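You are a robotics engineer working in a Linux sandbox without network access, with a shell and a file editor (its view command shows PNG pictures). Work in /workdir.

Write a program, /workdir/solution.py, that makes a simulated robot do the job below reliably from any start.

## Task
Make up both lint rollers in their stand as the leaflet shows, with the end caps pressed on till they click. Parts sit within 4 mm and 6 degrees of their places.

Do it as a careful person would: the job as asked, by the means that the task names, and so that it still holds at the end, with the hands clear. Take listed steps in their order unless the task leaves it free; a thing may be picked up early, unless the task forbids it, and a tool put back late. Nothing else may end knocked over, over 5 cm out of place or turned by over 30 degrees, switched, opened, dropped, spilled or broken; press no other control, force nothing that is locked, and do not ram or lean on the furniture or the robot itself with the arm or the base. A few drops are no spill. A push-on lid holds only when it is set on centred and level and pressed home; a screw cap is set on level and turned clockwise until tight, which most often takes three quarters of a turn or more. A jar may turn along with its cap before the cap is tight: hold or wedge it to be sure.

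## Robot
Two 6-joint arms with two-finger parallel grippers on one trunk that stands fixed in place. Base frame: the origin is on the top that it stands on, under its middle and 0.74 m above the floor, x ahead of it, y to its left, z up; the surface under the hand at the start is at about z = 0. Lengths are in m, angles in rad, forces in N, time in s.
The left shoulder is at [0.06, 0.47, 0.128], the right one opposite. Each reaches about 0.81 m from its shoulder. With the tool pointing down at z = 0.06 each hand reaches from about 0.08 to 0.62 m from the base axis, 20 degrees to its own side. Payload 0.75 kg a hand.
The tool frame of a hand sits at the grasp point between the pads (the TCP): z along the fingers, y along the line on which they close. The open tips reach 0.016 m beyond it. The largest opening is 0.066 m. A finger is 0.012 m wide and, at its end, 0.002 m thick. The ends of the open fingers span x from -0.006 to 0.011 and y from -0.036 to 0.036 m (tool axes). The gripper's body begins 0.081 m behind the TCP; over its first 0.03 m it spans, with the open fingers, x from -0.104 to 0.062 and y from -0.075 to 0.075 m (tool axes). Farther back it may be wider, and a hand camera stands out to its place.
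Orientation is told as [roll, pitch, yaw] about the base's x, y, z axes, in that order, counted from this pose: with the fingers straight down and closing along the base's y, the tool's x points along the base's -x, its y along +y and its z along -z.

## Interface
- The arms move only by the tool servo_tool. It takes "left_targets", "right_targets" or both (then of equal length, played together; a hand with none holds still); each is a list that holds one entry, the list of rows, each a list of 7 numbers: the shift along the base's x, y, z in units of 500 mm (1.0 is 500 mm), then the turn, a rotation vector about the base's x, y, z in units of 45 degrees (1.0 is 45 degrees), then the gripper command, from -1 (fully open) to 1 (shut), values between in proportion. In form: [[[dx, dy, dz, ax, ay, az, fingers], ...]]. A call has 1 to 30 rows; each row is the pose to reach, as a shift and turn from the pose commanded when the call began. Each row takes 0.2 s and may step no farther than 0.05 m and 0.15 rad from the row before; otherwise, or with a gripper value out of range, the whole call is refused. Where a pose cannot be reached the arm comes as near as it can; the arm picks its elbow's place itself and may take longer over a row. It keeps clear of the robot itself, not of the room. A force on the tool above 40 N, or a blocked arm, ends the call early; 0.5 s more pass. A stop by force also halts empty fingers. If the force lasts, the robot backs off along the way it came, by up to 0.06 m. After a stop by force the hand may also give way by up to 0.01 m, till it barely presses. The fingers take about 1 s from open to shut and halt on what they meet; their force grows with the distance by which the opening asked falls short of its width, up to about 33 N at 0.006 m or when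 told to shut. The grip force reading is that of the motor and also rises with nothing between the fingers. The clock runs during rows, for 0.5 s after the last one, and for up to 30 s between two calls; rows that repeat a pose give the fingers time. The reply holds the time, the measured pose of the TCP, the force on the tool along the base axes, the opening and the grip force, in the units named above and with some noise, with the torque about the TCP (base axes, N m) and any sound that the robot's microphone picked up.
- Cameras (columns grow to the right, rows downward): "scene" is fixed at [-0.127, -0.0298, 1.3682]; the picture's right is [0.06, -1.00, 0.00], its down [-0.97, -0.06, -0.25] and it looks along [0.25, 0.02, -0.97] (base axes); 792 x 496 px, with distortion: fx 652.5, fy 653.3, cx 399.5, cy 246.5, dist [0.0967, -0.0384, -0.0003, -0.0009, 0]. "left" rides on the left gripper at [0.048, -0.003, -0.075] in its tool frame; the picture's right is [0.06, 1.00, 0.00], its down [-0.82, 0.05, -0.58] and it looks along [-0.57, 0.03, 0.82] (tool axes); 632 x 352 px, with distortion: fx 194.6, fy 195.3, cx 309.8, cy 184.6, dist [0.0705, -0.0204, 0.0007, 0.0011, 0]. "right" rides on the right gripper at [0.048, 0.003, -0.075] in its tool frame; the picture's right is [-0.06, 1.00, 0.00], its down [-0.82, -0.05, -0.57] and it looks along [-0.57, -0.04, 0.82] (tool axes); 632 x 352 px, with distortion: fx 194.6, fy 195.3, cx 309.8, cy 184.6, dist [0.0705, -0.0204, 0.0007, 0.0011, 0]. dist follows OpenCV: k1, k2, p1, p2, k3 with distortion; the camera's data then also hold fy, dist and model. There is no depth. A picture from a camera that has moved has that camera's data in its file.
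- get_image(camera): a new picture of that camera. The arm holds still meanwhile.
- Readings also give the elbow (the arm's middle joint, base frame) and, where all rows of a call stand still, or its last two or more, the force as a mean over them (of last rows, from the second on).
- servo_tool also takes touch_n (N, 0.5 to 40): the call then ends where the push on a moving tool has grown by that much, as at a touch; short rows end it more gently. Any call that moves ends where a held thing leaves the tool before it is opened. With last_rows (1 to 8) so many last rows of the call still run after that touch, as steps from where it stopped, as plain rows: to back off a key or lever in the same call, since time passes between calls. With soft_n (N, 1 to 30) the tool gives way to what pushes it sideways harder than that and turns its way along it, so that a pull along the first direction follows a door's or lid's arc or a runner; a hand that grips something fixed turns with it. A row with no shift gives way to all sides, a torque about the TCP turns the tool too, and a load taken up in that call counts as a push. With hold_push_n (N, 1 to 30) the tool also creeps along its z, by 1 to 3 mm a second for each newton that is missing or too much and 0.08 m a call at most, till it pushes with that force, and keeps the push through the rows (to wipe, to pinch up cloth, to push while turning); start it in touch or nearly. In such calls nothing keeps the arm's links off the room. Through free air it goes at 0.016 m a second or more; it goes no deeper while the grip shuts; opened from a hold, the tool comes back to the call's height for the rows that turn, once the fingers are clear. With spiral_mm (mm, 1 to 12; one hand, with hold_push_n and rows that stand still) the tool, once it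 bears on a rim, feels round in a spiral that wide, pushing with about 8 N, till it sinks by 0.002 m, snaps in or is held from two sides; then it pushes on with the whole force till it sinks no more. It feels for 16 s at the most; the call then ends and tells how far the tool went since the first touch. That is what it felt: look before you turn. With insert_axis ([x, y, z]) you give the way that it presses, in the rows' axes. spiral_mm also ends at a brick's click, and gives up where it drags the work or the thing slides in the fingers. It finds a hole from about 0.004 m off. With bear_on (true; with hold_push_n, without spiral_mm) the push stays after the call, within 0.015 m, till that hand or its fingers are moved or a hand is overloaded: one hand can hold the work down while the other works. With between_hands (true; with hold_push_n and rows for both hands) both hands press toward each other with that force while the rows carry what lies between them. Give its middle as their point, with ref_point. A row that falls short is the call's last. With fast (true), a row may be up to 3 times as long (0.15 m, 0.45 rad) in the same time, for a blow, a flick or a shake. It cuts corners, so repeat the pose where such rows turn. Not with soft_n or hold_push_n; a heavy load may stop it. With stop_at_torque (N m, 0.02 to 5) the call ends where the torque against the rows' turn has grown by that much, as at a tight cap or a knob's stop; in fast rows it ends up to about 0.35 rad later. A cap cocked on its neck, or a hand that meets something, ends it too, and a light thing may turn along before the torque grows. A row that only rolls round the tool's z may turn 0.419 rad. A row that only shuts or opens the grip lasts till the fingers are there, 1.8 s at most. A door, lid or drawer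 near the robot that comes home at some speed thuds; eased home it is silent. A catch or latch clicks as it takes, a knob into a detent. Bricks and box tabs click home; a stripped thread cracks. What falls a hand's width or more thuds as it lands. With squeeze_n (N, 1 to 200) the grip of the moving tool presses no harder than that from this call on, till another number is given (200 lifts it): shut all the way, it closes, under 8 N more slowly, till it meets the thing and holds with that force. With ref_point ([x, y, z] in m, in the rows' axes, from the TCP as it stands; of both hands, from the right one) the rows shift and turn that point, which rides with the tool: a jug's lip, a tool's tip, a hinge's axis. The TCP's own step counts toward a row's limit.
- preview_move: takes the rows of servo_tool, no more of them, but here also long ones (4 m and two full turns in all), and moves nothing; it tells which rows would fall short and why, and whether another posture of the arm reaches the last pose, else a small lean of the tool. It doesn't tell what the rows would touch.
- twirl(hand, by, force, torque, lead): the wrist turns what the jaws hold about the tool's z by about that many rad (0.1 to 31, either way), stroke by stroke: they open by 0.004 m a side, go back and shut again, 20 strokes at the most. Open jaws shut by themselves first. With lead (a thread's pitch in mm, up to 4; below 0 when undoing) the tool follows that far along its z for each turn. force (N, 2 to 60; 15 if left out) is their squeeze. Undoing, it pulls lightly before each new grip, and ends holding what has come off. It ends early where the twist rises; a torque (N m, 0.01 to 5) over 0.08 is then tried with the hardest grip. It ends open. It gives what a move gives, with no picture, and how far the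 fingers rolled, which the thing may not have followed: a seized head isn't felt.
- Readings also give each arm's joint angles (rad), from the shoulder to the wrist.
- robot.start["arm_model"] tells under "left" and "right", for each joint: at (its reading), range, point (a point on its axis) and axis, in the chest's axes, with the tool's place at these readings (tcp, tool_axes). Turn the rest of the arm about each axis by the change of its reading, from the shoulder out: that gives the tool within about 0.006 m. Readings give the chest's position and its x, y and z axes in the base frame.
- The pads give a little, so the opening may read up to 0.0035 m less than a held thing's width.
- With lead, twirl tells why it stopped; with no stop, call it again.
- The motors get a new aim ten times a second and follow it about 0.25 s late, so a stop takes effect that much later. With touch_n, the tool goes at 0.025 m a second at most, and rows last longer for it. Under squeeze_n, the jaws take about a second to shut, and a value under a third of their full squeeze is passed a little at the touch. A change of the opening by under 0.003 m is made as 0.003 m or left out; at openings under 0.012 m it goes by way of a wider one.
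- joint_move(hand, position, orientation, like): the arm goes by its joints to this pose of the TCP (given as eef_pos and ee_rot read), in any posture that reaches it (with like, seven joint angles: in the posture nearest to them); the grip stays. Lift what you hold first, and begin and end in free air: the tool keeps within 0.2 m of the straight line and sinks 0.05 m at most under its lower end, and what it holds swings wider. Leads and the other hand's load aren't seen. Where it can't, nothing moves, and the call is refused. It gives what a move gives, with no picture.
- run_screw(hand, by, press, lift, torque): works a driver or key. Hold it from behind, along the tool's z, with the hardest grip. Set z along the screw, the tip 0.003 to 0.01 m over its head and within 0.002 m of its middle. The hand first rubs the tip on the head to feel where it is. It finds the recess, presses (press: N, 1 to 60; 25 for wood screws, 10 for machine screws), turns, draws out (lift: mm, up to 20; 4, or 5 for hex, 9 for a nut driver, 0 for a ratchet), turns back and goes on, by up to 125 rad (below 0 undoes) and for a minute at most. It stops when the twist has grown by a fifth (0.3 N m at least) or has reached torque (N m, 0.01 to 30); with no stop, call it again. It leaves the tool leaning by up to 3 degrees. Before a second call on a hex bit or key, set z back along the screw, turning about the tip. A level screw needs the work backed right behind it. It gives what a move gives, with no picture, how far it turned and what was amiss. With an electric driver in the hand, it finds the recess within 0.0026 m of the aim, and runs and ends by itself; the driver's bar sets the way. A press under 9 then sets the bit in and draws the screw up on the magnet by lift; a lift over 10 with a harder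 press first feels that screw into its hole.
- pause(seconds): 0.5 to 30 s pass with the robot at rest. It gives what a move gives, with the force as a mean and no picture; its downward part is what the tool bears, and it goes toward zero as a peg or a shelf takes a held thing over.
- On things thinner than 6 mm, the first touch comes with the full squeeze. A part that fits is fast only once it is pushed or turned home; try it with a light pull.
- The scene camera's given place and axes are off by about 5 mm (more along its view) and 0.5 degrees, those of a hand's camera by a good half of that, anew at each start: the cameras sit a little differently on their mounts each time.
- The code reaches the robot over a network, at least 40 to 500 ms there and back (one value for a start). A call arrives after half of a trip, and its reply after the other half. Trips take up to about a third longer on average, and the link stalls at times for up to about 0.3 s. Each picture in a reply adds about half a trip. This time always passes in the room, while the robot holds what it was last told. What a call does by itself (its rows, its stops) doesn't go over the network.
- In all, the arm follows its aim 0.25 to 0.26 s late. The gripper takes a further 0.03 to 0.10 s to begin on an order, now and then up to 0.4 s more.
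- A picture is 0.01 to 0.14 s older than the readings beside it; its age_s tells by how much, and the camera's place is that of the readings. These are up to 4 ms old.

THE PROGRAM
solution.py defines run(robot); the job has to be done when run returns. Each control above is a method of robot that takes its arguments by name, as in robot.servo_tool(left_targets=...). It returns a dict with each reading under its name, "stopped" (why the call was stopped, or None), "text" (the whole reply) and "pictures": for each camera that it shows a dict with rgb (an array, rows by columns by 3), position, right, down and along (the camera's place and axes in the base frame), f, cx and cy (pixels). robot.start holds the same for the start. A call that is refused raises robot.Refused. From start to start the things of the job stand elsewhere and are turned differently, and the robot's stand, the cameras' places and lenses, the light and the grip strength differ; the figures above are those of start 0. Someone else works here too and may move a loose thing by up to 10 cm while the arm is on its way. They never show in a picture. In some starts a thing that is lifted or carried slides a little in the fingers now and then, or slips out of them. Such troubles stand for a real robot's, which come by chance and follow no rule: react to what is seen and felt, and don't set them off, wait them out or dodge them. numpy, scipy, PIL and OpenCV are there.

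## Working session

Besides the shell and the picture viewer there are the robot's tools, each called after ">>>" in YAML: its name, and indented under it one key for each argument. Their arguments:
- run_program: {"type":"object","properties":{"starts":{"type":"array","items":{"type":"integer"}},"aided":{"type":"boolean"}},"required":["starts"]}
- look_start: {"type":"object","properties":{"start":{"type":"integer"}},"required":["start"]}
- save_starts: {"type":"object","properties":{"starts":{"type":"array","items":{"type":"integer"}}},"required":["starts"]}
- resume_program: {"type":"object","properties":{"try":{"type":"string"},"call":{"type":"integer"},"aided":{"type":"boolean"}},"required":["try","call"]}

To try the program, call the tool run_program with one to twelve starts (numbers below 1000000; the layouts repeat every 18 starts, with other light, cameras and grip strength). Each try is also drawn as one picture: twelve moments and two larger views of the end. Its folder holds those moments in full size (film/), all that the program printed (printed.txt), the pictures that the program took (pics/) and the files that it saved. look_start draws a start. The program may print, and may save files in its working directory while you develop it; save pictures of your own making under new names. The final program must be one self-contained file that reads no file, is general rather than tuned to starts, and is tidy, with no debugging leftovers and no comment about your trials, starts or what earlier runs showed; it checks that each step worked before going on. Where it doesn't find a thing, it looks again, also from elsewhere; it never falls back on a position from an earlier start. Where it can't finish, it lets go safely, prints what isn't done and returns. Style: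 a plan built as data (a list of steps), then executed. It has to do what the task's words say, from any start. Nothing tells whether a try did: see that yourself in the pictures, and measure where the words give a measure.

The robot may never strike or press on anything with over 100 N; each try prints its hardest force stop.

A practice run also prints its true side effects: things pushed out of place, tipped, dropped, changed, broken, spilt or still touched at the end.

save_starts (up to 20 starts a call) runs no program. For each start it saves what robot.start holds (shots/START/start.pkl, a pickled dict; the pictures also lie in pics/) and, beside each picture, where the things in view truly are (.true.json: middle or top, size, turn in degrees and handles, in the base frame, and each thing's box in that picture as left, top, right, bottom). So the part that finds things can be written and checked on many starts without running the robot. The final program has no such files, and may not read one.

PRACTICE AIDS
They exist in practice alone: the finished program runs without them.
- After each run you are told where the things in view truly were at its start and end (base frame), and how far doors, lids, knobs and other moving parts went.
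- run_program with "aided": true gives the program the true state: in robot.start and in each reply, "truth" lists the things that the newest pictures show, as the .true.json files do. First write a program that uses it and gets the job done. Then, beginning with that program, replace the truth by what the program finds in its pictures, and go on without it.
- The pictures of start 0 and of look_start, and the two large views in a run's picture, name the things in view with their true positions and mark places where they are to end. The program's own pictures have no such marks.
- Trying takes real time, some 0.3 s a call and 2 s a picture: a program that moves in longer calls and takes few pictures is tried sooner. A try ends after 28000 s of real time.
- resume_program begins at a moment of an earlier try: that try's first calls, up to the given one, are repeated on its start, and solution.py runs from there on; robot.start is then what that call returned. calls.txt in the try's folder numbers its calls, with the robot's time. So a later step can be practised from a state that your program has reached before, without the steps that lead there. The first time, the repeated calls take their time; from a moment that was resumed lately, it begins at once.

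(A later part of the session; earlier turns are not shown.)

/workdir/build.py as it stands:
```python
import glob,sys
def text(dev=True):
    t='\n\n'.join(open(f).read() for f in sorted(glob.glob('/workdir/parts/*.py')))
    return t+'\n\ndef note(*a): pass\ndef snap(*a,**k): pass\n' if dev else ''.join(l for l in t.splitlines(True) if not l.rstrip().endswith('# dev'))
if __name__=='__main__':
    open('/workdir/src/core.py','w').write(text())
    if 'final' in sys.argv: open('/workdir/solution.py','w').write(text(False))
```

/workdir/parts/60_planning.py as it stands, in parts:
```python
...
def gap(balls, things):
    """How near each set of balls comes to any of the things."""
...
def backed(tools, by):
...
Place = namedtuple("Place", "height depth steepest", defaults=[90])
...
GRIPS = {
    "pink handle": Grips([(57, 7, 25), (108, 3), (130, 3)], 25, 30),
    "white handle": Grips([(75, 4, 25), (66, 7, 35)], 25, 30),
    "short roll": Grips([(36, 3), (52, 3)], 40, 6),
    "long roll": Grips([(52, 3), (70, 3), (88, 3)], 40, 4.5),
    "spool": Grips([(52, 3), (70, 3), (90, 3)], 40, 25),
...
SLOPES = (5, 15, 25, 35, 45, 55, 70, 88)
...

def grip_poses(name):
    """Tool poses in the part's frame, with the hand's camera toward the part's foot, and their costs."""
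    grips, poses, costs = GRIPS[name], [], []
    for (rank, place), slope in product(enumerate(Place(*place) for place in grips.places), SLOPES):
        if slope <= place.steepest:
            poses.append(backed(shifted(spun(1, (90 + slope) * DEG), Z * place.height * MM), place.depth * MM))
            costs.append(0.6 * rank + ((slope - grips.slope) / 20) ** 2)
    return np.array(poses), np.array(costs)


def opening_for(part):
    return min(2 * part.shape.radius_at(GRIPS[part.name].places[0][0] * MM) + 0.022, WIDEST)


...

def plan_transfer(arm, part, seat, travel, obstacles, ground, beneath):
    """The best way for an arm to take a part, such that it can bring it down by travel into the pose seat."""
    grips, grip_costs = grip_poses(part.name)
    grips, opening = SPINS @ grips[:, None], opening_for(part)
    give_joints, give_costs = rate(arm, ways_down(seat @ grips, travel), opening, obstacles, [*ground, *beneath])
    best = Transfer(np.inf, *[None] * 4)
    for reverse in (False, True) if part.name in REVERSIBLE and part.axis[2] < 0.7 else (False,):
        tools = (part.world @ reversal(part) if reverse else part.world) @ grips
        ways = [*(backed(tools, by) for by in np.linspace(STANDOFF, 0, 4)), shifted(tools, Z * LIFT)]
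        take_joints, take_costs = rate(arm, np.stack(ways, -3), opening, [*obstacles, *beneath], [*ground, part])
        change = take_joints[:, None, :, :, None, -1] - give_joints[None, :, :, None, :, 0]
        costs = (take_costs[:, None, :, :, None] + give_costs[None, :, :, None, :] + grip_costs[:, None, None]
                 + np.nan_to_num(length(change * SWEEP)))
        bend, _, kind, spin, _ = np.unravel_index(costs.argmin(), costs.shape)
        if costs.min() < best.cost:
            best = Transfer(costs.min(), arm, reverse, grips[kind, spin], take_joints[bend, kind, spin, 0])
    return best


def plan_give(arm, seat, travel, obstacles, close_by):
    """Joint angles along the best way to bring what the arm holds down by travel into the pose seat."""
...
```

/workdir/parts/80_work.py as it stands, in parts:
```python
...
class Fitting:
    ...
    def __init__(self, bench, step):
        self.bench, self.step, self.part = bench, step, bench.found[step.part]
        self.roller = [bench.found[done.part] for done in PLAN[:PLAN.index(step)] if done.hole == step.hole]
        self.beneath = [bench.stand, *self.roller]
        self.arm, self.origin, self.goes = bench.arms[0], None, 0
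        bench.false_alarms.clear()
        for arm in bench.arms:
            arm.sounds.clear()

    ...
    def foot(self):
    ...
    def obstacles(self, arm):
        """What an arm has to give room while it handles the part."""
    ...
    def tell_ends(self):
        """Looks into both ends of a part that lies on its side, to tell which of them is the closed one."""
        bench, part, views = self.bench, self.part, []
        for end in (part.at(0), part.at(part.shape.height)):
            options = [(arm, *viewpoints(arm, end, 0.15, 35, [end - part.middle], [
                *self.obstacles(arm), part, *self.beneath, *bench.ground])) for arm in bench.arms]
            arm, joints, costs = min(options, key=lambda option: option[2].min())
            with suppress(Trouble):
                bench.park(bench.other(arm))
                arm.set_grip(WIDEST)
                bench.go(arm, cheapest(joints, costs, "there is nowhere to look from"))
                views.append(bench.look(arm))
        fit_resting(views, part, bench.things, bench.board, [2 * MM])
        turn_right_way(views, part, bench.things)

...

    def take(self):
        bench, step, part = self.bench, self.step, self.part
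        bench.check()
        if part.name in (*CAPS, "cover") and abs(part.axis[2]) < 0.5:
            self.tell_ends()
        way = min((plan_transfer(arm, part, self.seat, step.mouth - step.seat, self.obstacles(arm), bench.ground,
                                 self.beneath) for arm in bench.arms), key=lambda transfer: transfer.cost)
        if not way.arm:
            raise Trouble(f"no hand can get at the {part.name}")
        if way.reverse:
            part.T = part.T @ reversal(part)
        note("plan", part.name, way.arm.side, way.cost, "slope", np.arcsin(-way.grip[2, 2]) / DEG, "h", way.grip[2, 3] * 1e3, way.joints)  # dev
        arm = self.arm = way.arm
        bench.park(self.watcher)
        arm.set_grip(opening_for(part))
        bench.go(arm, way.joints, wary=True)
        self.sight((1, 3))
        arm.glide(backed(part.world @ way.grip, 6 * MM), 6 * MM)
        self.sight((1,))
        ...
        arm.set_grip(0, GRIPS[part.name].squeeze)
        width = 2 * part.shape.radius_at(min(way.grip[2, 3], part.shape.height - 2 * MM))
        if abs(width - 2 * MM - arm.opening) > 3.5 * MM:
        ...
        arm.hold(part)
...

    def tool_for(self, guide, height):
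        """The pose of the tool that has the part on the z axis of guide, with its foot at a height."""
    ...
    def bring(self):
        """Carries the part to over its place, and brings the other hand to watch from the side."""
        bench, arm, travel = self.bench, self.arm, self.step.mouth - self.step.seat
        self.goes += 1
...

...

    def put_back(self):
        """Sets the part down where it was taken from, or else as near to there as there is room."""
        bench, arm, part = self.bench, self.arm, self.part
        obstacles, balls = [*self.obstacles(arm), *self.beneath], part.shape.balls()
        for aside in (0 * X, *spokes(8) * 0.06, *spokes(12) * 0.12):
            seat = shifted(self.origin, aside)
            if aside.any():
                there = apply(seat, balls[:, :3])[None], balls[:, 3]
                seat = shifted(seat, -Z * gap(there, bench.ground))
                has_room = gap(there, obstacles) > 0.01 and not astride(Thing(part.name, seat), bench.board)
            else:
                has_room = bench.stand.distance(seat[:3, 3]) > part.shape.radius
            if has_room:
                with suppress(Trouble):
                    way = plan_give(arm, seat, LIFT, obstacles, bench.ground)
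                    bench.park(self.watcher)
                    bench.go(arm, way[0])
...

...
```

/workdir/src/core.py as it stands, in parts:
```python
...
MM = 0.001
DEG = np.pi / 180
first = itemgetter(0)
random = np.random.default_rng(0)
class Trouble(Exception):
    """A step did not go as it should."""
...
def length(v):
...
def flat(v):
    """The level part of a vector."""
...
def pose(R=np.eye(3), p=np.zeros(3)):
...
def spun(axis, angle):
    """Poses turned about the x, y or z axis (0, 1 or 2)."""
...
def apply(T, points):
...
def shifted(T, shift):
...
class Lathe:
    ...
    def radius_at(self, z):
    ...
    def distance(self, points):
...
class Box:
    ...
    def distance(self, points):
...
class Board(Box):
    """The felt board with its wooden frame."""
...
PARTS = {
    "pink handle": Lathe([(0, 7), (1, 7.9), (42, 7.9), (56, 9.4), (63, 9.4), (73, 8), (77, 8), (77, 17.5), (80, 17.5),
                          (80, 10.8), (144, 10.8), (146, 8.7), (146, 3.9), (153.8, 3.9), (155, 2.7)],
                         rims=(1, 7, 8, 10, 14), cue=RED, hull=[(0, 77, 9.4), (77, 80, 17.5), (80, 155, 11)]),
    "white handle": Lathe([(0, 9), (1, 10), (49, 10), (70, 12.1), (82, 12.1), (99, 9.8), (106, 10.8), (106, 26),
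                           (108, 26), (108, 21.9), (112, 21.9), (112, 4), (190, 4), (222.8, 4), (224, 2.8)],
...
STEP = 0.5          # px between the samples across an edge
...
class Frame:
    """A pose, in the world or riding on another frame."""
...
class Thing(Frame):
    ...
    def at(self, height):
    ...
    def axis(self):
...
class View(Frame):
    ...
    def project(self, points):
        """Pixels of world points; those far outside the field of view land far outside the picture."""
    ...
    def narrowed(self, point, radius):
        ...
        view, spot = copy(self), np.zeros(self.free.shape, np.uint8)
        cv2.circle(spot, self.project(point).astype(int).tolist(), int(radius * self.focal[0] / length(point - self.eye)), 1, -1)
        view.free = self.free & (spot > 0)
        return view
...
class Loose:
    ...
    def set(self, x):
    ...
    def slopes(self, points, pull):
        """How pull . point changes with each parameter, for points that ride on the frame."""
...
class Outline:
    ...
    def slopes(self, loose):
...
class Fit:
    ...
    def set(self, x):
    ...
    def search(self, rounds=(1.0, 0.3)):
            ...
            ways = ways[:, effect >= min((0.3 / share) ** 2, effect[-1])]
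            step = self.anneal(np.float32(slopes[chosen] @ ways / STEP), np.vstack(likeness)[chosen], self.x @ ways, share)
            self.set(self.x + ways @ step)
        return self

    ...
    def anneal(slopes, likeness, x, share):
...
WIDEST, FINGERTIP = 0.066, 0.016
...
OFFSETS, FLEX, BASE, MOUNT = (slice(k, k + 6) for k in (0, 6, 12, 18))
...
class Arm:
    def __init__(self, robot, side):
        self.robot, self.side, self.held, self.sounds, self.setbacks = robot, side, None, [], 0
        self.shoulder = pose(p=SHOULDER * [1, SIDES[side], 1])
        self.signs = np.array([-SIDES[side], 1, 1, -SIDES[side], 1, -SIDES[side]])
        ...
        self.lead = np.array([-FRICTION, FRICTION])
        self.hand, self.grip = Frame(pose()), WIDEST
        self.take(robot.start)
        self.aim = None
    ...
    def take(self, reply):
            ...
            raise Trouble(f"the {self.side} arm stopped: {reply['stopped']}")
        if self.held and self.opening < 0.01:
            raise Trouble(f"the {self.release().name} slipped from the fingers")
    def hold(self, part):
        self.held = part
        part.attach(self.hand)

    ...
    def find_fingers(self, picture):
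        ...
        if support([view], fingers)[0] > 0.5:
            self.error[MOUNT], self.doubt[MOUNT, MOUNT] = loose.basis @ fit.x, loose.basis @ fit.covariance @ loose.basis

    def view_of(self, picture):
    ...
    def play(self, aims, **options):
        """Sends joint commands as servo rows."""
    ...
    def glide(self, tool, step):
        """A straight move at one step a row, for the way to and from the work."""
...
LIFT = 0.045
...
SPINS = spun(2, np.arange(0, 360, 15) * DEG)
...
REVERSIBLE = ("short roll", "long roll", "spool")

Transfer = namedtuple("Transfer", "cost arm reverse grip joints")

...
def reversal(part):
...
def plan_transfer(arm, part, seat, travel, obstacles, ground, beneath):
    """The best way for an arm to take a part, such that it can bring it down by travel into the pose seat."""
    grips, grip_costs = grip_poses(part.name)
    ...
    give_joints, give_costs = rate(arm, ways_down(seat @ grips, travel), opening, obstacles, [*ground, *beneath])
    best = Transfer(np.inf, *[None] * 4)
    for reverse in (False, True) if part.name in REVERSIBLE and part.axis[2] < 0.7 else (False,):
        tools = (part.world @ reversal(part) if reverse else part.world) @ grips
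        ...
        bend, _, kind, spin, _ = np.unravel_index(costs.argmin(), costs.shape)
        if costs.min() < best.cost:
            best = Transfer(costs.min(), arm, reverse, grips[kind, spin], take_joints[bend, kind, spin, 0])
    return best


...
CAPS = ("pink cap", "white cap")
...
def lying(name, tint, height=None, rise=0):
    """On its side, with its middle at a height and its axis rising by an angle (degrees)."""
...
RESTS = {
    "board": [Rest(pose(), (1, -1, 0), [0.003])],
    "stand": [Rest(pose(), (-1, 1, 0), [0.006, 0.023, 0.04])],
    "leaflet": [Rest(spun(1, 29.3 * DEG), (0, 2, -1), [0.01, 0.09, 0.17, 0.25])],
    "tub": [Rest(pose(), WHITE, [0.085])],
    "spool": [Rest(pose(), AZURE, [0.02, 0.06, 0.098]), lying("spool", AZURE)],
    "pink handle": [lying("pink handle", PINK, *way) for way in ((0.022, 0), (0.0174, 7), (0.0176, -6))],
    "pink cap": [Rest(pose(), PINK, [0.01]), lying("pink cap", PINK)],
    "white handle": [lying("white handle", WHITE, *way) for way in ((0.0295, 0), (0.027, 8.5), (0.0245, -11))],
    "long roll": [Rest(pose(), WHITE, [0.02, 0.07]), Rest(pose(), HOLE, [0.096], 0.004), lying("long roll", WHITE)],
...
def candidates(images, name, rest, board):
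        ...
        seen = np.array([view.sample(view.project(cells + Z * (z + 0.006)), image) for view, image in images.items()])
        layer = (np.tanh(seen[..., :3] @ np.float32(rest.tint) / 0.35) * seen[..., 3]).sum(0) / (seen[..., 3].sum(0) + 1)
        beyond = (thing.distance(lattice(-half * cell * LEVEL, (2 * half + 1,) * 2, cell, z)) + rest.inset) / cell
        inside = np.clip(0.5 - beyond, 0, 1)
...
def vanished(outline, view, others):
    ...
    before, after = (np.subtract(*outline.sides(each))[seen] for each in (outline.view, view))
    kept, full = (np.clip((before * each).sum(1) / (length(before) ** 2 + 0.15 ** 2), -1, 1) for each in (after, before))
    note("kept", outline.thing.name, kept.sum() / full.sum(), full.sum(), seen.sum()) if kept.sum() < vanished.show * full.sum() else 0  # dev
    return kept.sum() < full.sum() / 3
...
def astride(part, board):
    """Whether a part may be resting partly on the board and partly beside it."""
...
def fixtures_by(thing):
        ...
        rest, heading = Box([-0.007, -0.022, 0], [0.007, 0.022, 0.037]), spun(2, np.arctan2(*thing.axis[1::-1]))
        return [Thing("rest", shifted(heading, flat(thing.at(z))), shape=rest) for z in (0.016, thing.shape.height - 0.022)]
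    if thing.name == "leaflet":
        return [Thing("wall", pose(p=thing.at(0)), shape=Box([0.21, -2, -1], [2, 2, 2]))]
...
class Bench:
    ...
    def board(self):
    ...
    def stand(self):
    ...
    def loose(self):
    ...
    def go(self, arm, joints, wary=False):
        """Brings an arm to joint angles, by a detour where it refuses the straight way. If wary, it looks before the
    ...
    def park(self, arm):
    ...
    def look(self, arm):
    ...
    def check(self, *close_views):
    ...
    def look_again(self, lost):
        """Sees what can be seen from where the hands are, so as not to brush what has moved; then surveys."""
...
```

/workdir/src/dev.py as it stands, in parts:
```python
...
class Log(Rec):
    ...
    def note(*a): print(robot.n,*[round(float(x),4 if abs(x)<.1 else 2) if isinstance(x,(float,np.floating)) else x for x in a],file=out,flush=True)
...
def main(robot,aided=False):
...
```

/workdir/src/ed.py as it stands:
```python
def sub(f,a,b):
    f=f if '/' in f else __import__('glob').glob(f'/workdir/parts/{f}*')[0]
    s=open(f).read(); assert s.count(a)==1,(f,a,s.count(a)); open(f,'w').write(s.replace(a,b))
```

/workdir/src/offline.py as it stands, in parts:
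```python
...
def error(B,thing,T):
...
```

```bash
cd /workdir && python3 - <<'E'
import sys; sys.path.insert(0,'src')
from ed import sub
s=open('parts/80_work.py').read()
a=s.index('    def take(self):'); b=s.index('        note("plan"')
s=s[:a]+'''    def best_transfer(self, part, seats, travel):
        ways = [plan_transfer(arm, part, seat, travel, self.obstacles(arm), self.bench.ground, self.beneath)
                for arm, seat in product(self.bench.arms, seats)]
        if not any(ways):
            raise Trouble(f"no hand can get at the {part.name}")
        return min(filter(None, ways), key=first)

    def take(self):
        bench, part = self.bench, self.part
        bench.check()
        if part.axis[2] < -0.5 and part.name not in REVERSIBLE:
            self.lay_on_side()
        if abs(part.axis[2]) < 0.5 and part.name in (*CAPS, "cover"):
            self.tell_ends()
        way = self.best_transfer(part, [self.seat], self.step.mouth - self.step.seat)
        if way.reverse:
            part.T = part.T @ reversal(part)
        self.pick_up(way)

    def lay_on_side(self):
        """Lays down a part that stands on its head, so that it can be taken from the other end."""
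        part, turn = self.part, reversal(self.part)
        as_upright = Thing(part.name, part.T @ turn)
        seats = shifted(SPINS[::3], as_upright.at(0)) @ lying(part.name, None).pose
        way = self.best_transfer(as_upright, seats, LIFT)
        self.pick_up(way._replace(grip=turn @ way.grip))
        self.origin = way.seat @ turn
        self.put_back()
        self.bench.look_again({part.name})

    def pick_up(self, way):
        bench, part = self.bench, self.part
'''+s[b:]
open('parts/80_work.py','w').write(s)
sub('80','part.shape.radius_at(min(way.grip[2, 3], part.shape.height - 2 * MM))','part.shape.radius_at(min(way.grip[2, 3], part.shape.height - 2 * MM))')
sub('60','"cost arm reverse grip joints"','"cost arm reverse grip joints seat"')
sub('60','''such that it can bring it down by travel into the pose seat."""''','''such that it can bring it down by travel into the pose seat; or None."""''')
sub('60','    best = Transfer(np.inf, *[None] * 4)\n','    transfers = []\n')
sub('60','''        if costs.min() < best.cost:
            best = Transfer(costs.min(), arm, reverse, grips[kind, spin], take_joints[bend, kind, spin, 0])
    return best
''','''        if np.isfinite(costs.min()):
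            grip, joints = grips[kind, spin], take_joints[bend, kind, spin, 0]
            transfers.append(Transfer(costs.min(), arm, reverse, grip, joints, seat))
    return min(transfers, key=first, default=None)
''')
sub('50','''        if self.held and self.opening < 0.01:''','''        if self.held and self.opening < 0.6 * self.held_width:''')
sub('50','''        self.held = part
''','''        self.held, self.held_width = part, self.opening
''')
sub('50','''        self.robot, self.side, self.held, self.sounds, self.setbacks = robot, side, None, [], 0
''','''        self.robot, self.side, self.sounds, self.setbacks = robot, side, [], 0
''')
sub('50','''        self.hand, self.grip = Frame(pose()), WIDEST
''','''        self.hand, self.grip, self.held, self.held_width = Frame(pose()), WIDEST, None, 0
''')
sub('30','''        cv2.circle(spot, self.project(point).astype(int).tolist(), int(radius * self.focal[0] / length(point - self.eye)), 1, -1)
''','''        pixels = int(radius * self.focal[0] / length(point - self.eye))
        cv2.circle(spot, self.project(point).astype(int).tolist(), pixels, 1, -1)
''')
sub('30','''            step = self.anneal(np.float32(slopes[chosen] @ ways / STEP), np.vstack(likeness)[chosen], self.x @ ways, share)
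            self.set(self.x + ways @ step)
''','''            slopes = np.float32(slopes[chosen] @ ways / STEP)
            self.set(self.x + ways @ self.anneal(slopes, np.vstack(likeness)[chosen], self.x @ ways, share))
''')
sub('50','''            self.error[MOUNT], self.doubt[MOUNT, MOUNT] = loose.basis @ fit.x, loose.basis @ fit.covariance @ loose.basis
''','''            self.error[MOUNT] = loose.basis @ fit.x
            self.doubt[MOUNT, MOUNT] = loose.basis @ fit.covariance @ loose.basis
''')
sub('70','''        layer = (np.tanh(seen[..., :3] @ np.float32(rest.tint) / 0.35) * seen[..., 3]).sum(0) / (seen[..., 3].sum(0) + 1)
''','''        tints, weights = np.tanh(seen[..., :3] @ np.float32(rest.tint) / 0.35), seen[..., 3]
        layer = (tints * weights).sum(0) / (weights.sum(0) + 1)
''')
sub('70','''    kept, full = (np.clip((before * each).sum(1) / (length(before) ** 2 + 0.15 ** 2), -1, 1) for each in (after, before))
''','''    gauge = before / (length(before) ** 2 + 0.15 ** 2)[:, None]
    kept, full = (np.clip((gauge * each).sum(1), -1, 1) for each in (after, before))
''')
sub('75','''        return [Thing("rest", shifted(heading, flat(thing.at(z))), shape=rest) for z in (0.016, thing.shape.height - 0.022)]
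''','''        places = thing.at(0.016), thing.at(thing.shape.height - 0.022)
        return [Thing("rest", shifted(heading, flat(place)), shape=rest) for place in places]
''')
E
cat >> src/dev.py <<'E'
def drop_test(robot,table):
    """practice only: lets go of a carried part behind the program's back, to rehearse the recovery"""
    todo=dict(table.get(int(os.getcwd().split('start')[-1]),{})); old=core.Arm.send
    def send(s,aim):
        old(s,aim); n=s.held.name if s.held else None
        if n in todo:
            todo[n]-=1
            if not todo[n]:
                del todo[n]; core.note('TESTDROP',n,s.held.middle*1e3); g=s.grip; s.grip=WIDEST; s.play([s.aim]*2); s.grip=g; s.play([s.aim]*2)
    core.Arm.send=send; main(robot)
E
cat > solution.py <<'E'
import sys; sys.path.insert(0,'/workdir/src')
import dev
def run(robot): dev.drop_test(robot,{131:{'pink handle':1,'spool':1},132:{'short roll':1,'white cap':1},133:{'pink cap':1,'long roll':2},134:{'white handle':1,'cover':1},
  135:{'pink cap':2,'white cap':2},136:{'pink handle':2,'white handle':2},137:{'short roll':4,'cover':2},138:{'pink cap':4,'spool':4}})
E
python3 build.py && python3 lint.py; awk 'length>120 && !/# dev$/ {print FILENAME": "FNR": "$0}' parts/*.py
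```

```text
undefined set()
unused {'hue', 'run', 'coarse'}
```

>>> run_program:
  starts: [131,132,133,134,135,136]
  aided: true

```text
start 131: the program ran to its end; ended at 1029 s after 655 calls; force stops 0; side effects: none; picture: runs/021_start131/film.png
truly, at the start (base frame, m): pink roller handle middle [0.263, -0.231, 0.03], turned -90.0 degrees; short sticky roll middle [0.335, -0.304, 0.04], turned 138.0 degrees; white roller handle middle [0.267, 0.169, 0.037], turned -90.0 degrees; blue spool middle [0.137, -0.064, 0.059], turned -120.0 degrees; long sticky roll middle [0.494, 0.277, 0.019], turned 96.0 degrees; clear roller cover middle [0.293, -0.379, 0.073], turned -135.0 degrees; pink end cap middle [0.153, -0.126, 0.016], turned 139.0 degrees; white end cap middle [0.171, 0.302, 0.016], turned 88.0 degrees; roller stand middle [0.265, -0.032, 0.031], turned -90.0 degrees; lint roller leaflet middle [0.53, -0.093, 0.133], turned -90.0 degrees; red felt board middle [0.265, -0.032, 0.019], turned -90.0 degrees
truly, at the end (base frame, m): pink roller handle middle [0.265, -0.077, 0.094], turned 9.0 degrees; short sticky roll middle [0.266, -0.077, 0.128], turned -116.0 degrees; white roller handle middle [0.265, 0.01, 0.128], turned -160.0 degrees; long sticky roll middle [0.263, 0.01, 0.178], turned 135.0 degrees; clear roller cover middle [0.264, 0.01, 0.188], turned -30.0 degrees; pink end cap middle [0.265, -0.077, 0.17], turned 139.0 degrees; white end cap middle [0.265, 0.01, 0.239], turned -16.0 degrees; pink t-shirt middle [0.334, -0.556, 0.041], its own corners (two of the hem, then the upper outer ends) [[0.415, -0.56, 0.006], [0.329, -0.579, 0.006], [0.314, -0.474, 0.015], [0.392, -0.615, 0.01]], the middle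 of its top edge [0.239, -0.503, 0.006], 16% lying open; small washing tub middle [0.34, -0.552, 0.045], turned 90.0 degrees; lint roller leaflet middle [0.53, -0.093, 0.133], turned -90.0 degrees; roller stand middle [0.265, -0.032, 0.031], turned -90.0 degrees
Fitting the pink handle: the short roll has been moved.
Fitting the pink handle: the pink handle slipped from the fingers.
Fitting the short roll: the short roll has been moved.
Fitting the spool: the spool slipped from the fingers.
Both rollers are made up.

start 132: the program ran to its end; ended at 1054 s after 795 calls; force stops 0; side effects: none; picture: runs/021_start132/film.png
truly, at the start (base frame, m): pink roller handle middle [0.362, -0.131, 0.03], turned -90.0 degrees; short sticky roll middle [0.497, -0.167, 0.04], turned -138.0 degrees; white roller handle middle [0.367, 0.269, 0.037], turned -90.0 degrees; blue spool middle [0.462, 0.407, 0.059], turned 116.0 degrees; long sticky roll middle [0.583, 0.347, 0.02], turned 91.0 degrees; clear roller cover middle [0.266, -0.003, 0.073], turned 111.0 degrees; pink end cap middle [0.315, -0.195, 0.016], turned 83.0 degrees; white end cap middle [0.246, 0.372, 0.016], turned -57.0 degrees; roller stand middle [0.365, 0.068, 0.031], turned -90.0 degrees; red felt board middle [0.365, 0.068, 0.019], turned -90.0 degrees; lint roller leaflet middle [0.635, 0.068, 0.133], turned -90.0 degrees; pink t-shirt middle [0.434, -0.456, 0.041], its own corners (two of the hem, then the upper outer ends) [[0.515, -0.46, 0.006], [0.429, -0.479, 0.006], [0.413, -0.374, 0.015], [0.492, -0.515, 0.01]], the middle of its top edge [0.339, -0.403, 0.006], 16% lying open; small washing tub middle [0.44, -0.452, 0.045], turned 90.0 degrees
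truly, at the end (base frame, m): pink roller handle middle [0.364, 0.023, 0.094], turned -23.0 degrees; short sticky roll middle [0.364, 0.022, 0.128], turned -4.0 degrees; white roller handle middle [0.365, 0.11, 0.128], turned -128.0 degrees; blue spool middle [0.365, 0.11, 0.179], turned 27.0 degrees; long sticky roll middle [0.365, 0.11, 0.178], turned 122.0 degrees; clear roller cover middle [0.365, 0.11, 0.188], turned 112.0 degrees; pink end cap middle [0.364, 0.023, 0.17], turned 23.0 degrees; white end cap middle [0.365, 0.11, 0.239], turned 85.0 degrees; pink t-shirt middle [0.434, -0.456, 0.041], its own corners (two of the hem, then the upper outer ends) [[0.515, -0.46, 0.006], [0.429, -0.479, 0.006], [0.413, -0.374, 0.015], [0.492, -0.515, 0.01]], the middle of its top edge [0.339, -0.403, 0.006], 16% lying open; small washing tub middle [0.44, -0.452, 0.045], turned 90.0 degrees; roller stand middle [0.365, 0.068, 0.031], turned -90.0 degrees; red felt board middle [0.365, 0.068, 0.019], turned -90.0 degrees; lint roller leaflet middle [0.635, 0.068, 0.133], turned -90.0 degrees
Fitting the short roll: the short roll slipped from the fingers.
Fitting the short roll: no hand can get at the short roll.
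Fitting the short roll: no hand can get at the short roll.
Fitting the short roll: no hand can get at the short roll.
Fitting the white cap: the white cap slipped from the fingers.
Both rollers are made up.

start 133: the program ran to its end; ended at 773 s after 545 calls; force stops 0; side effects: none; picture: runs/021_start133/film.png
truly, at the start (base frame, m): pink roller handle middle [0.362, -0.131, 0.03], turned -90.0 degrees; short sticky roll middle [0.562, -0.267, 0.016], turned 91.0 degrees; white roller handle middle [0.367, 0.269, 0.037], turned -90.0 degrees; blue spool middle [0.504, 0.41, 0.059], turned 33.0 degrees; long sticky roll middle [0.378, 0.369, 0.058], turned -34.0 degrees; clear roller cover middle [0.314, -0.211, 0.073], turned -52.0 degrees; pink end cap middle [0.203, 0.129, 0.008], turned 114.0 degrees; white end cap middle [0.213, 0.308, 0.013], turned -6.0 degrees; roller stand middle [0.365, 0.068, 0.031], turned -90.0 degrees; red felt board middle [0.365, 0.068, 0.019], turned -90.0 degrees; lint roller leaflet middle [0.622, 0.09, 0.133], turned -89.0 degrees
truly, at the end (base frame, m): pink roller handle middle [0.365, 0.022, 0.094], turned -99.0 degrees; short sticky roll middle [0.365, 0.021, 0.128], turned 30.0 degrees; white roller handle middle [0.365, 0.11, 0.128], turned -159.0 degrees; long sticky roll middle [0.364, 0.11, 0.178], turned 121.0 degrees; clear roller cover middle [0.365, 0.109, 0.188], turned -8.0 degrees; pink end cap middle [0.365, 0.022, 0.17], turned 86.0 degrees; white end cap middle [0.365, 0.11, 0.239], turned 113.0 degrees; pink t-shirt middle [0.434, -0.456, 0.041], its own corners (two of the hem, then the upper outer ends) [[0.515, -0.46, 0.006], [0.429, -0.479, 0.006], [0.413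, -0.374, 0.015], [0.492, -0.515, 0.01]], the middle of its top edge [0.339, -0.403, 0.006], 16% lying open; small washing tub middle [0.44, -0.452, 0.045], turned 90.0 degrees; roller stand middle [0.365, 0.068, 0.031], turned -90.0 degrees; lint roller leaflet middle [0.622, 0.09, 0.133], turned -89.0 degrees; red felt board middle [0.365, 0.068, 0.019], turned -90.0 degrees
Fitting the pink cap: the pink cap slipped from the fingers.
Fitting the long roll: the long roll slipped from the fingers.
Both rollers are made up.

start 134: the program ran to its end; ended at 745 s after 485 calls; force stops 0; side effects: none; picture: runs/021_start134/film.png
truly, at the start (base frame, m): pink roller handle middle [0.312, -0.231, 0.03], turned -90.0 degrees; short sticky roll middle [0.221, -0.112, 0.04], turned 155.0 degrees; white roller handle middle [0.317, 0.169, 0.037], turned -90.0 degrees; blue spool middle [0.228, -0.02, 0.059], turned 96.0 degrees; long sticky roll middle [0.208, 0.061, 0.058], turned 49.0 degrees; clear roller cover middle [0.286, -0.309, 0.073], turned 160.0 degrees; pink end cap middle [0.465, -0.323, 0.013], turned -165.0 degrees; white end cap middle [0.172, -0.043, 0.015], turned -97.0 degrees; roller stand middle [0.315, -0.032, 0.031], turned -90.0 degrees; red felt board middle [0.315, -0.032, 0.019], turned -90.0 degrees; lint roller leaflet middle [0.585, -0.032, 0.133], turned -90.0 degrees; pink t-shirt middle [0.384, -0.556, 0.041], its own corners (two of the hem, then the upper outer ends) [[0.465, -0.56, 0.006], [0.379, -0.579, 0.006], [0.363, -0.474, 0.015], [0.442, -0.615, 0.01]], the middle of its top edge [0.289, -0.503, 0.006], 16% lying open; small washing tub middle [0.39, -0.552, 0.045], turned 90.0 degrees
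truly, at the end (base frame, m): pink roller handle middle [0.316, -0.077, 0.094], turned 51.0 degrees; short sticky roll middle [0.316, -0.077, 0.128], turned 171.0 degrees; white roller handle middle [0.377, 0.062, 0.035], turned 85.0 degrees; blue spool middle [0.228, -0.02, 0.059], turned 97.0 degrees; long sticky roll middle [0.208, 0.061, 0.058], turned 49.0 degrees; clear roller cover middle [0.286, -0.309, 0.073], turned 160.0 degrees; pink end cap middle [0.316, -0.077, 0.17], turned -120.0 degrees; white end cap middle [0.172, -0.043, 0.015], turned -97.0 degrees; pink t-shirt middle [0.384, -0.556, 0.041], its own corners (two of the hem, then the upper outer ends) [[0.465, -0.56, 0.006], [0.379, -0.579, 0.006], [0.363, -0.474, 0.015], [0.442, -0.615, 0.01]], the middle of its top edge [0.289, -0.503, 0.006], 16% lying open; small washing tub middle [0.39, -0.552, 0.045], turned 90.0 degrees; roller stand middle [0.315, -0.032, 0.031], turned -90.0 degrees; lint roller leaflet middle [0.585, -0.032, 0.133], turned -90.0 degrees; red felt board middle [0.315, -0.032, 0.019], turned -90.0 degrees
Fitting the white handle: the white handle slipped from the fingers.
Fitting the white handle: no hand can get at the white handle.
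Fitting the white handle: no hand can get at the white handle.
Fitting the white handle: no hand can get at the white handle.
Fitting the white handle: no hand can get at the white handle.
Fitting the white handle: no hand can get at the white handle.
Fitting the white handle: no hand can get at the white handle.
Stopped, as the white handle could not be fitted. Not fitted: white handle, spool, long roll, white cap, cover.

start 135: the program ran to its end; ended at 998 s after 850 calls; force stops 0; side effects: none; picture: runs/021_start135/film.png
truly, at the start (base frame, m): pink roller handle middle [0.363, -0.181, 0.03], turned -90.0 degrees; short sticky roll middle [0.201, -0.147, 0.032], turned -164.0 degrees; white roller handle middle [0.367, 0.219, 0.037], turned -90.0 degrees; blue spool middle [0.246, 0.11, 0.059], turned 7.0 degrees; long sticky roll middle [0.144, 0.195, 0.019], turned 91.0 degrees; clear roller cover middle [0.43, -0.307, 0.073], turned 14.0 degrees; pink end cap middle [0.208, 0.012, 0.008], turned -99.0 degrees; white end cap middle [0.219, 0.297, 0.014], turned 9.0 degrees; roller stand middle [0.365, 0.018, 0.031], turned -90.0 degrees; red felt board middle [0.365, 0.018, 0.019], turned -90.0 degrees; lint roller leaflet middle [0.631, 0.034, 0.133], turned -90.0 degrees
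truly, at the end (base frame, m): pink roller handle middle [0.365, -0.028, 0.094], turned -22.0 degrees; short sticky roll middle [0.366, -0.028, 0.128], turned -149.0 degrees; white roller handle middle [0.366, 0.06, 0.128], turned 156.0 degrees; blue spool middle [0.365, 0.06, 0.179], turned 54.0 degrees; long sticky roll middle [0.365, 0.06, 0.178], turned -45.0 degrees; clear roller cover middle [0.43, -0.307, 0.073], turned 14.0 degrees; pink end cap middle [0.365, -0.028, 0.17], turned -45.0 degrees; white end cap middle [0.432, 0.115, 0.028], turned 180.0 degrees; pink t-shirt middle [0.434, -0.506, 0.041], its own corners (two of the hem, then the upper outer ends) [[0.515, -0.509, 0.006], [0.429, -0.529, 0.006], [0.414, -0.424, 0.015], [0.492, -0.565, 0.01]], the middle of its top edge [0.339, -0.452, 0.006], 16% lying open; small washing tub middle [0.44, -0.502, 0.045], turned 90.0 degrees; roller stand middle [0.365, 0.018, 0.031], turned -90.0 degrees; red felt board middle [0.365, 0.018, 0.019], turned -90.0 degrees; lint roller leaflet middle [0.631, 0.034, 0.133], turned -90.0 degrees
Fitting the pink cap: the pink cap slipped from the fingers.
Fitting the white cap: the white cap slipped from the fingers.
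Fitting the white cap: no hand can get at the white cap.
Fitting the white cap: no hand can get at the white cap.
Fitting the white cap: no hand can get at the white cap.
Fitting the white cap: no hand can get at the white cap.
Fitting the white cap: no hand can get at the white cap.
Fitting the white cap: no hand can get at the white cap.
Stopped, as the white cap could not be fitted. Not fitted: white cap, cover.

start 136: the program ran to its end; ended at 978 s after 580 calls; force stops 0; side effects: none; picture: runs/021_start136/film.png
truly, at the start (base frame, m): pink roller handle middle [0.262, -0.181, 0.03], turned -90.0 degrees; short sticky roll middle [0.38, -0.304, 0.04], turned 90.0 degrees; white roller handle middle [0.267, 0.219, 0.037], turned -90.0 degrees; blue spool middle [0.213, 0.353, 0.059], turned 100.0 degrees; long sticky roll middle [0.365, 0.447, 0.019], turned -176.0 degrees; clear roller cover middle [0.183, -0.042, 0.073], turned 96.0 degrees; pink end cap middle [0.298, -0.262, 0.016], turned 17.0 degrees; white end cap middle [0.118, 0.244, 0.014], turned 101.0 degrees; roller stand middle [0.265, 0.018, 0.031], turned -90.0 degrees; lint roller leaflet middle [0.535, 0.018, 0.133], turned -90.0 degrees; red felt board middle [0.265, 0.018, 0.019], turned -90.0 degrees
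truly, at the end (base frame, m): pink roller handle middle [0.266, -0.027, 0.094], turned 79.0 degrees; short sticky roll middle [0.266, -0.028, 0.128], turned -149.0 degrees; white roller handle middle [0.265, 0.06, 0.128], turned 12.0 degrees; blue spool middle [0.265, 0.059, 0.179], turned 11.0 degrees; long sticky roll middle [0.265, 0.059, 0.178], turned 166.0 degrees; clear roller cover middle [0.266, 0.059, 0.188], turned 112.0 degrees; pink end cap middle [0.266, -0.027, 0.17], turned 77.0 degrees; white end cap middle [0.265, 0.06, 0.239], turned -152.0 degrees; pink t-shirt middle [0.334, -0.506, 0.041], its own corners (two of the hem, then the upper outer ends) [[0.415, -0.51, 0.006], [0.329, -0.529, 0.006], [0.313, -0.424, 0.015], [0.392, -0.565, 0.01]], the middle of its top edge [0.239, -0.453, 0.006], 16% lying open; small washing tub middle [0.34, -0.502, 0.045], turned 90.0 degrees; lint roller leaflet middle [0.535, 0.018, 0.133], turned -90.0 degrees; roller stand middle [0.265, 0.018, 0.031], turned -90.0 degrees
Fitting the pink handle: the pink handle slipped from the fingers.
Fitting the white handle: the white handle slipped from the fingers.
Both rollers are made up.
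```

```bash
cd /workdir && python3 summ.py 021; grep -hE "^[0-9]+ (TESTDROP|TROUBLE|kept short)|^[0-9]{3} found" runs/021_start13[12]/out.txt | cut -c1-130; python3 - <<'E'
import sys; sys.path.insert(0,'src')
from ed import sub
s=open('parts/80_work.py').read()
a=s.index('    def best_transfer('); b=s.index('    def pick_up(')
s=s[:a]+'''    def best_transfer(self, part, seat, travel, any_grip=False):
        ways = [plan_transfer(arm, part, seat, travel, self.obstacles(arm), self.bench.ground, self.beneath, any_grip)
                for arm in self.bench.arms]
        return min(filter(None, ways), key=first, default=None)

    def free_places(self):
        """Poses in which the part can rest on the board with room round it, upright ones first."""
        bench, part, balls = self.bench, self.part, self.part.shape.balls()
        for k in [0] * 100 + [-1] * 300:
            place = [*random.uniform(-1, 1, 2) * Board.half, Board.height]
            seat = bench.board.world @ shifted(random.choice(SPINS), place) @ RESTS[part.name][k].pose
            room = gap((apply(seat, balls[:, :3])[None], balls[:, 3]), bench.obstacles(part, *bench.ground))
            if room > 0.02 and not astride(Thing(part.name, seat), bench.board):
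                yield seat

    def take(self):
        bench, part = self.bench, self.part
        bench.check()
        if abs(part.axis[2]) < 0.5 and part.name in (*CAPS, "cover"):
            self.tell_ends()
        way = self.best_transfer(part, self.seat, self.travel)
        if not way:
            self.move_clear()
            raise Trouble(f"the {part.name} had to be laid where it can be gripped")
        if way.reverse:
            part.T = part.T @ reversal(part)
        self.pick_up(way)

    def move_clear(self):
        """Moves the part, by any grip, to where and how it can be taken for fitting."""
        for place in self.free_places():
            handy = self.best_transfer(Thing(self.part.name, place), self.seat, self.travel)
            way = handy and handy.cost < 8 and self.best_transfer(self.part, place, LIFT, any_grip=True)
            if way:
                self.pick_up(way)
                return self.set_down([place])
        raise Trouble(f"no hand can get at the {self.part.name}")

'''+s[b:]
a=s.index('    def put_back('); b=s.index('        bench.look(arm)\n        arm.glide(self.tool_for(seat, 0)')
s=s[:a]+'''    def put_back(self):
        """Sets the part down where it was taken from, unless the stand is there by now."""
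        self.set_down([self.origin] if self.bench.stand.distance(self.origin[:3, 3]) > self.part.shape.radius else [])

    def set_down(self, places):
        """Sets the part down in the first of these poses that can be reached, or else where there is room."""
        bench, arm = self.bench, self.arm
        for seat in (*places, *self.free_places()):
            with suppress(Trouble):
                way = plan_give(arm, seat, LIFT, [*self.obstacles(arm), *self.beneath], bench.ground)
                break
        else:
            raise Trouble(f"there is nowhere to set the {self.part.name} down")
        bench.park(self.watcher)
        bench.go(arm, way[0])
'''+s[b:]
open('parts/80_work.py','w').write(s)
sub('80','''        self.arm, self.origin, self.goes = bench.arms[0], None, 0
''','''        self.arm, self.origin, self.goes, self.travel = bench.arms[0], None, 0, step.mouth - step.seat
''')
sub('80','bench, arm, travel = self.bench, self.arm, self.step.mouth - self.step.seat','bench, arm, travel = self.bench, self.arm, self.travel')
sub('60','"cost arm reverse grip joints seat"','"cost arm reverse grip joints"')
sub('60','''            grip, joints = grips[kind, spin], take_joints[bend, kind, spin, 0]
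            transfers.append(Transfer(costs.min(), arm, reverse, grip, joints, seat))
''','''            transfers.append(Transfer(costs.min(), arm, reverse, grips[kind, spin], take_joints[bend, kind, spin, 0]))
''')
sub('60','ground, beneath):\n','ground, beneath, any_grip):\n')
sub('60','grip_poses(part.name)','grip_poses(part.name, any_grip)')
sub('60','if part.name in REVERSIBLE and part.axis[2] < 0.7 else (False,)','if part.name in REVERSIBLE and part.axis[2] < 0.7 and not any_grip else (False,)')
s=open('parts/60_planning.py').read()
a=s.index('def grip_poses('); b=s.index('def opening_for(')
s=s[:a]+'''def grip_poses(name, any_grip):
    """Tool poses in the part's frame, and their costs. For fitting, the hand's camera has to be toward its foot."""
    grips, poses, costs = GRIPS[name], [], []
    for (rank, place), slope in product(enumerate(Place(*place) for place in grips.places), SLOPES):
        if slope <= place.steepest:
            tool, height = backed(spun(1, (90 + slope) * DEG), place.depth * MM), place.height * MM
            tools = [shifted(tool, Z * height)]
            if any_grip:
                mirrored = height if name.endswith("handle") else PARTS[name].height - height
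                tools += [shifted(spun(0, np.pi) @ tool, Z * mirrored)]
                tools += [tool @ spun(2, np.pi) for tool in tools]
            poses += tools
            costs += [0.6 * rank + ((slope - grips.slope) / 20) ** 2] * len(tools)
    return np.array(poses), np.array(costs)


'''+s[b:]
open('parts/60_planning.py','w').write(s)
sub('70','((0.022, 0), (0.0174, 7), (0.0176, -6))','((0.0174, 7), (0.022, 0), (0.0176, -6))')
sub('70','((0.0295, 0), (0.027, 8.5), (0.0245, -11))','((0.027, 8.5), (0.0295, 0), (0.0245, -11))')
E
python3 build.py && python3 lint.py; awk 'length>120 && !/# dev$/ {print FILENAME": "FNR": "$0}' parts/*.py; grep -hE "^[0-9]{3} found .*handle" runs/021*/out.txt | cut -c1-130 | head -8
```

```text
021_start131 | 38 phR25 T41 | 85 phR25 T98 | 144 phR15 T187 | 240 srR55 | 292 pcR70 | 334 whL15 | 384 sL55 T405 | 450 sL55 | 493 lrL35 | 541 wcL55 c | 599 cR45 cpu 296.51
021_start132 | 38 phR15 | 79 srR55 T98 T145 T182 T226 | 268 srR25 | 315 pcR55 | 363 whL15 c c | 433 sL45 | 486 lrL35 c | 551 wcL55 T572 | 618 wcL-45 | 698 wcL5 | 743 cL45 cpu 320.85
021_start133 | 39 phR25 | 79 srR25 | 137 pcR55 T160 | 201 pcR55 | 242 whL15 | 286 sL55 | 336 lrL45 T356 | 402 lrL35 | 441 wcL55 | 486 cL15 w w cpu 231.17
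021_start134 | 38 phR25 | 88 srR55 | 147 pcR55 | 186 whL15 T205 T249 T292 T332 T376 T416 T453 cpu 394.5
021_start135 | 37 phR25 | 86 srL55 | 132 pcR70 T150 | 194 pcR55 | 233 whL25 | 279 sL45 | 327 lrL45 | 387 wcL55 T409 | 457 wcL-45 T534 T590 T645 T700 T757 T809 cpu 334.42
021_start136 | 38 phR15 T55 | 99 phR15 | 145 srR55 | 200 pcR70 | 247 whL15 T267 | 309 whL15 | 359 sL45 | 413 lrL35 | 471 wcL55 | 524 cL45 cpu 247.86
41 kept short roll -0.15 27.5 38
41 TROUBLE the short roll has been moved
45 kept short roll -0.15 27.5 38
87 kept short roll -0.0902 29.44 38
96 TESTDROP pink handle [ 305.7 -167.3   97.6]
98 TROUBLE the pink handle slipped from the fingers
104 kept short roll 0.038 29.44 38
104 found pink handle [ 241.8 -136.8   34. ] [ 1.  -0.2 -0.1] [0.73, 0.73, 0.72, 0.71, 0.66]
143 found pink handle [ 240.8 -137.3   34.8] [ 1.  -0.2 -0.1] [0.78, 0.78, 0.77, 0.77, 0.77]
147 kept short roll 0.13 30.49 39
164 kept short roll 0.11 30.49 39
168 kept short roll 0.0495 30.49 39
172 kept short roll 0.0169 30.49 39
187 kept short roll -0.13 30.49 39
187 TROUBLE the short roll has been moved
191 kept short roll -0.12 30.49 39
239 found short roll [ 325.2 -283.7    8. ] [ 0.  0.  1.] [0.73, 0.73, 0.7, 0.7, 0.69]
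245 kept short roll 0.23 19.72 25
403 TESTDROP spool [149.7 -61.2 256.6]
405 TROUBLE the spool slipped from the fingers
449 found spool [154.1 -69.7   8. ] [ 0.  0.  1.] [0.75, 0.75, 0.31, 0.31, 0.3]
96 TESTDROP short roll [ 506.3 -119.   153.6]
98 TROUBLE the short roll slipped from the fingers
144 found short roll [ 557.5 -154.    26.6] [-0.8  0.5 -0.3] [0.51, 0.51, 0.48, 0.48, 0.45]
145 TROUBLE no hand can get at the short roll
181 found short roll [ 507.3 -121.8    6.5] [ 0.8 -0.5  0.4] [0.51, 0.51, 0.5, 0.49, 0.47]
182 TROUBLE no hand can get at the short roll
225 found short roll [ 567.4 -130.9   28.4] [-0.9  0.1 -0.3] [0.55, 0.52, 0.51, 0.49, 0.46]
226 TROUBLE no hand can get at the short roll
230 found short roll [ 567.5 -123.4   37.2] [-0.8  0.  -0.5] [0.47, 0.37, 0.35, 0.35, 0.34]
267 found short roll [ 555.6 -129.6   57.9] [-0.7  0.1 -0.7] [0.73, 0.5, 0.5, 0.5, 0.49]
570 TESTDROP white cap [ 278.2  303.5   92.2]
572 TROUBLE the white cap slipped from the fingers
617 found white cap [ 294.6  353.8   24. ] [-0. -0. -1.] [0.73, 0.72, 0.51, 0.49, 0.49]
643 found white cap [ 302.8  345.3   27.4] [-1.  0.  0.] [0.8, 0.8, 0.71, 0.71, 0.34]
684 found white cap [ 303.2  346.1   27.4] [-1. -0.  0.] [0.76, 0.76, 0.74, 0.74, 0.33]
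undefined set()
unused {'hue', 'run', 'coarse'}
104 found pink handle [ 241.8 -136.8   34. ] [ 1.  -0.2 -0.1] [0.73, 0.73, 0.72, 0.71, 0.66]
143 found pink handle [ 240.8 -137.3   34.8] [ 1.  -0.2 -0.1] [0.78, 0.78, 0.77, 0.77, 0.77]
211 found white handle [ 288.   120.8   17. ] [ 0.8 -0.5  0.2] [0.8, 0.8, 0.79, 0.67, 0.55]
248 found white handle [ 287.9  120.3   17.8] [ 0.8 -0.5  0.2] [0.85, 0.85, 0.64, 0.6, 0.49]
253 found white handle [ 287.9  120.6   18.3] [ 0.8 -0.5  0.2] [0.74, 0.74, 0.73, 0.73, 0.65]
291 found white handle [ 287.9  120.5   18.3] [ 0.8 -0.5  0.2] [0.85, 0.85, 0.78, 0.78, 0.65]
296 found white handle [ 287.9  120.5   18.2] [ 0.8 -0.5  0.2] [0.74, 0.74, 0.72, 0.72, 0.65]
331 found white handle [ 287.9  120.4   18.4] [ 0.8 -0.5  0.2] [0.87, 0.87, 0.79, 0.79, 0.68]
```

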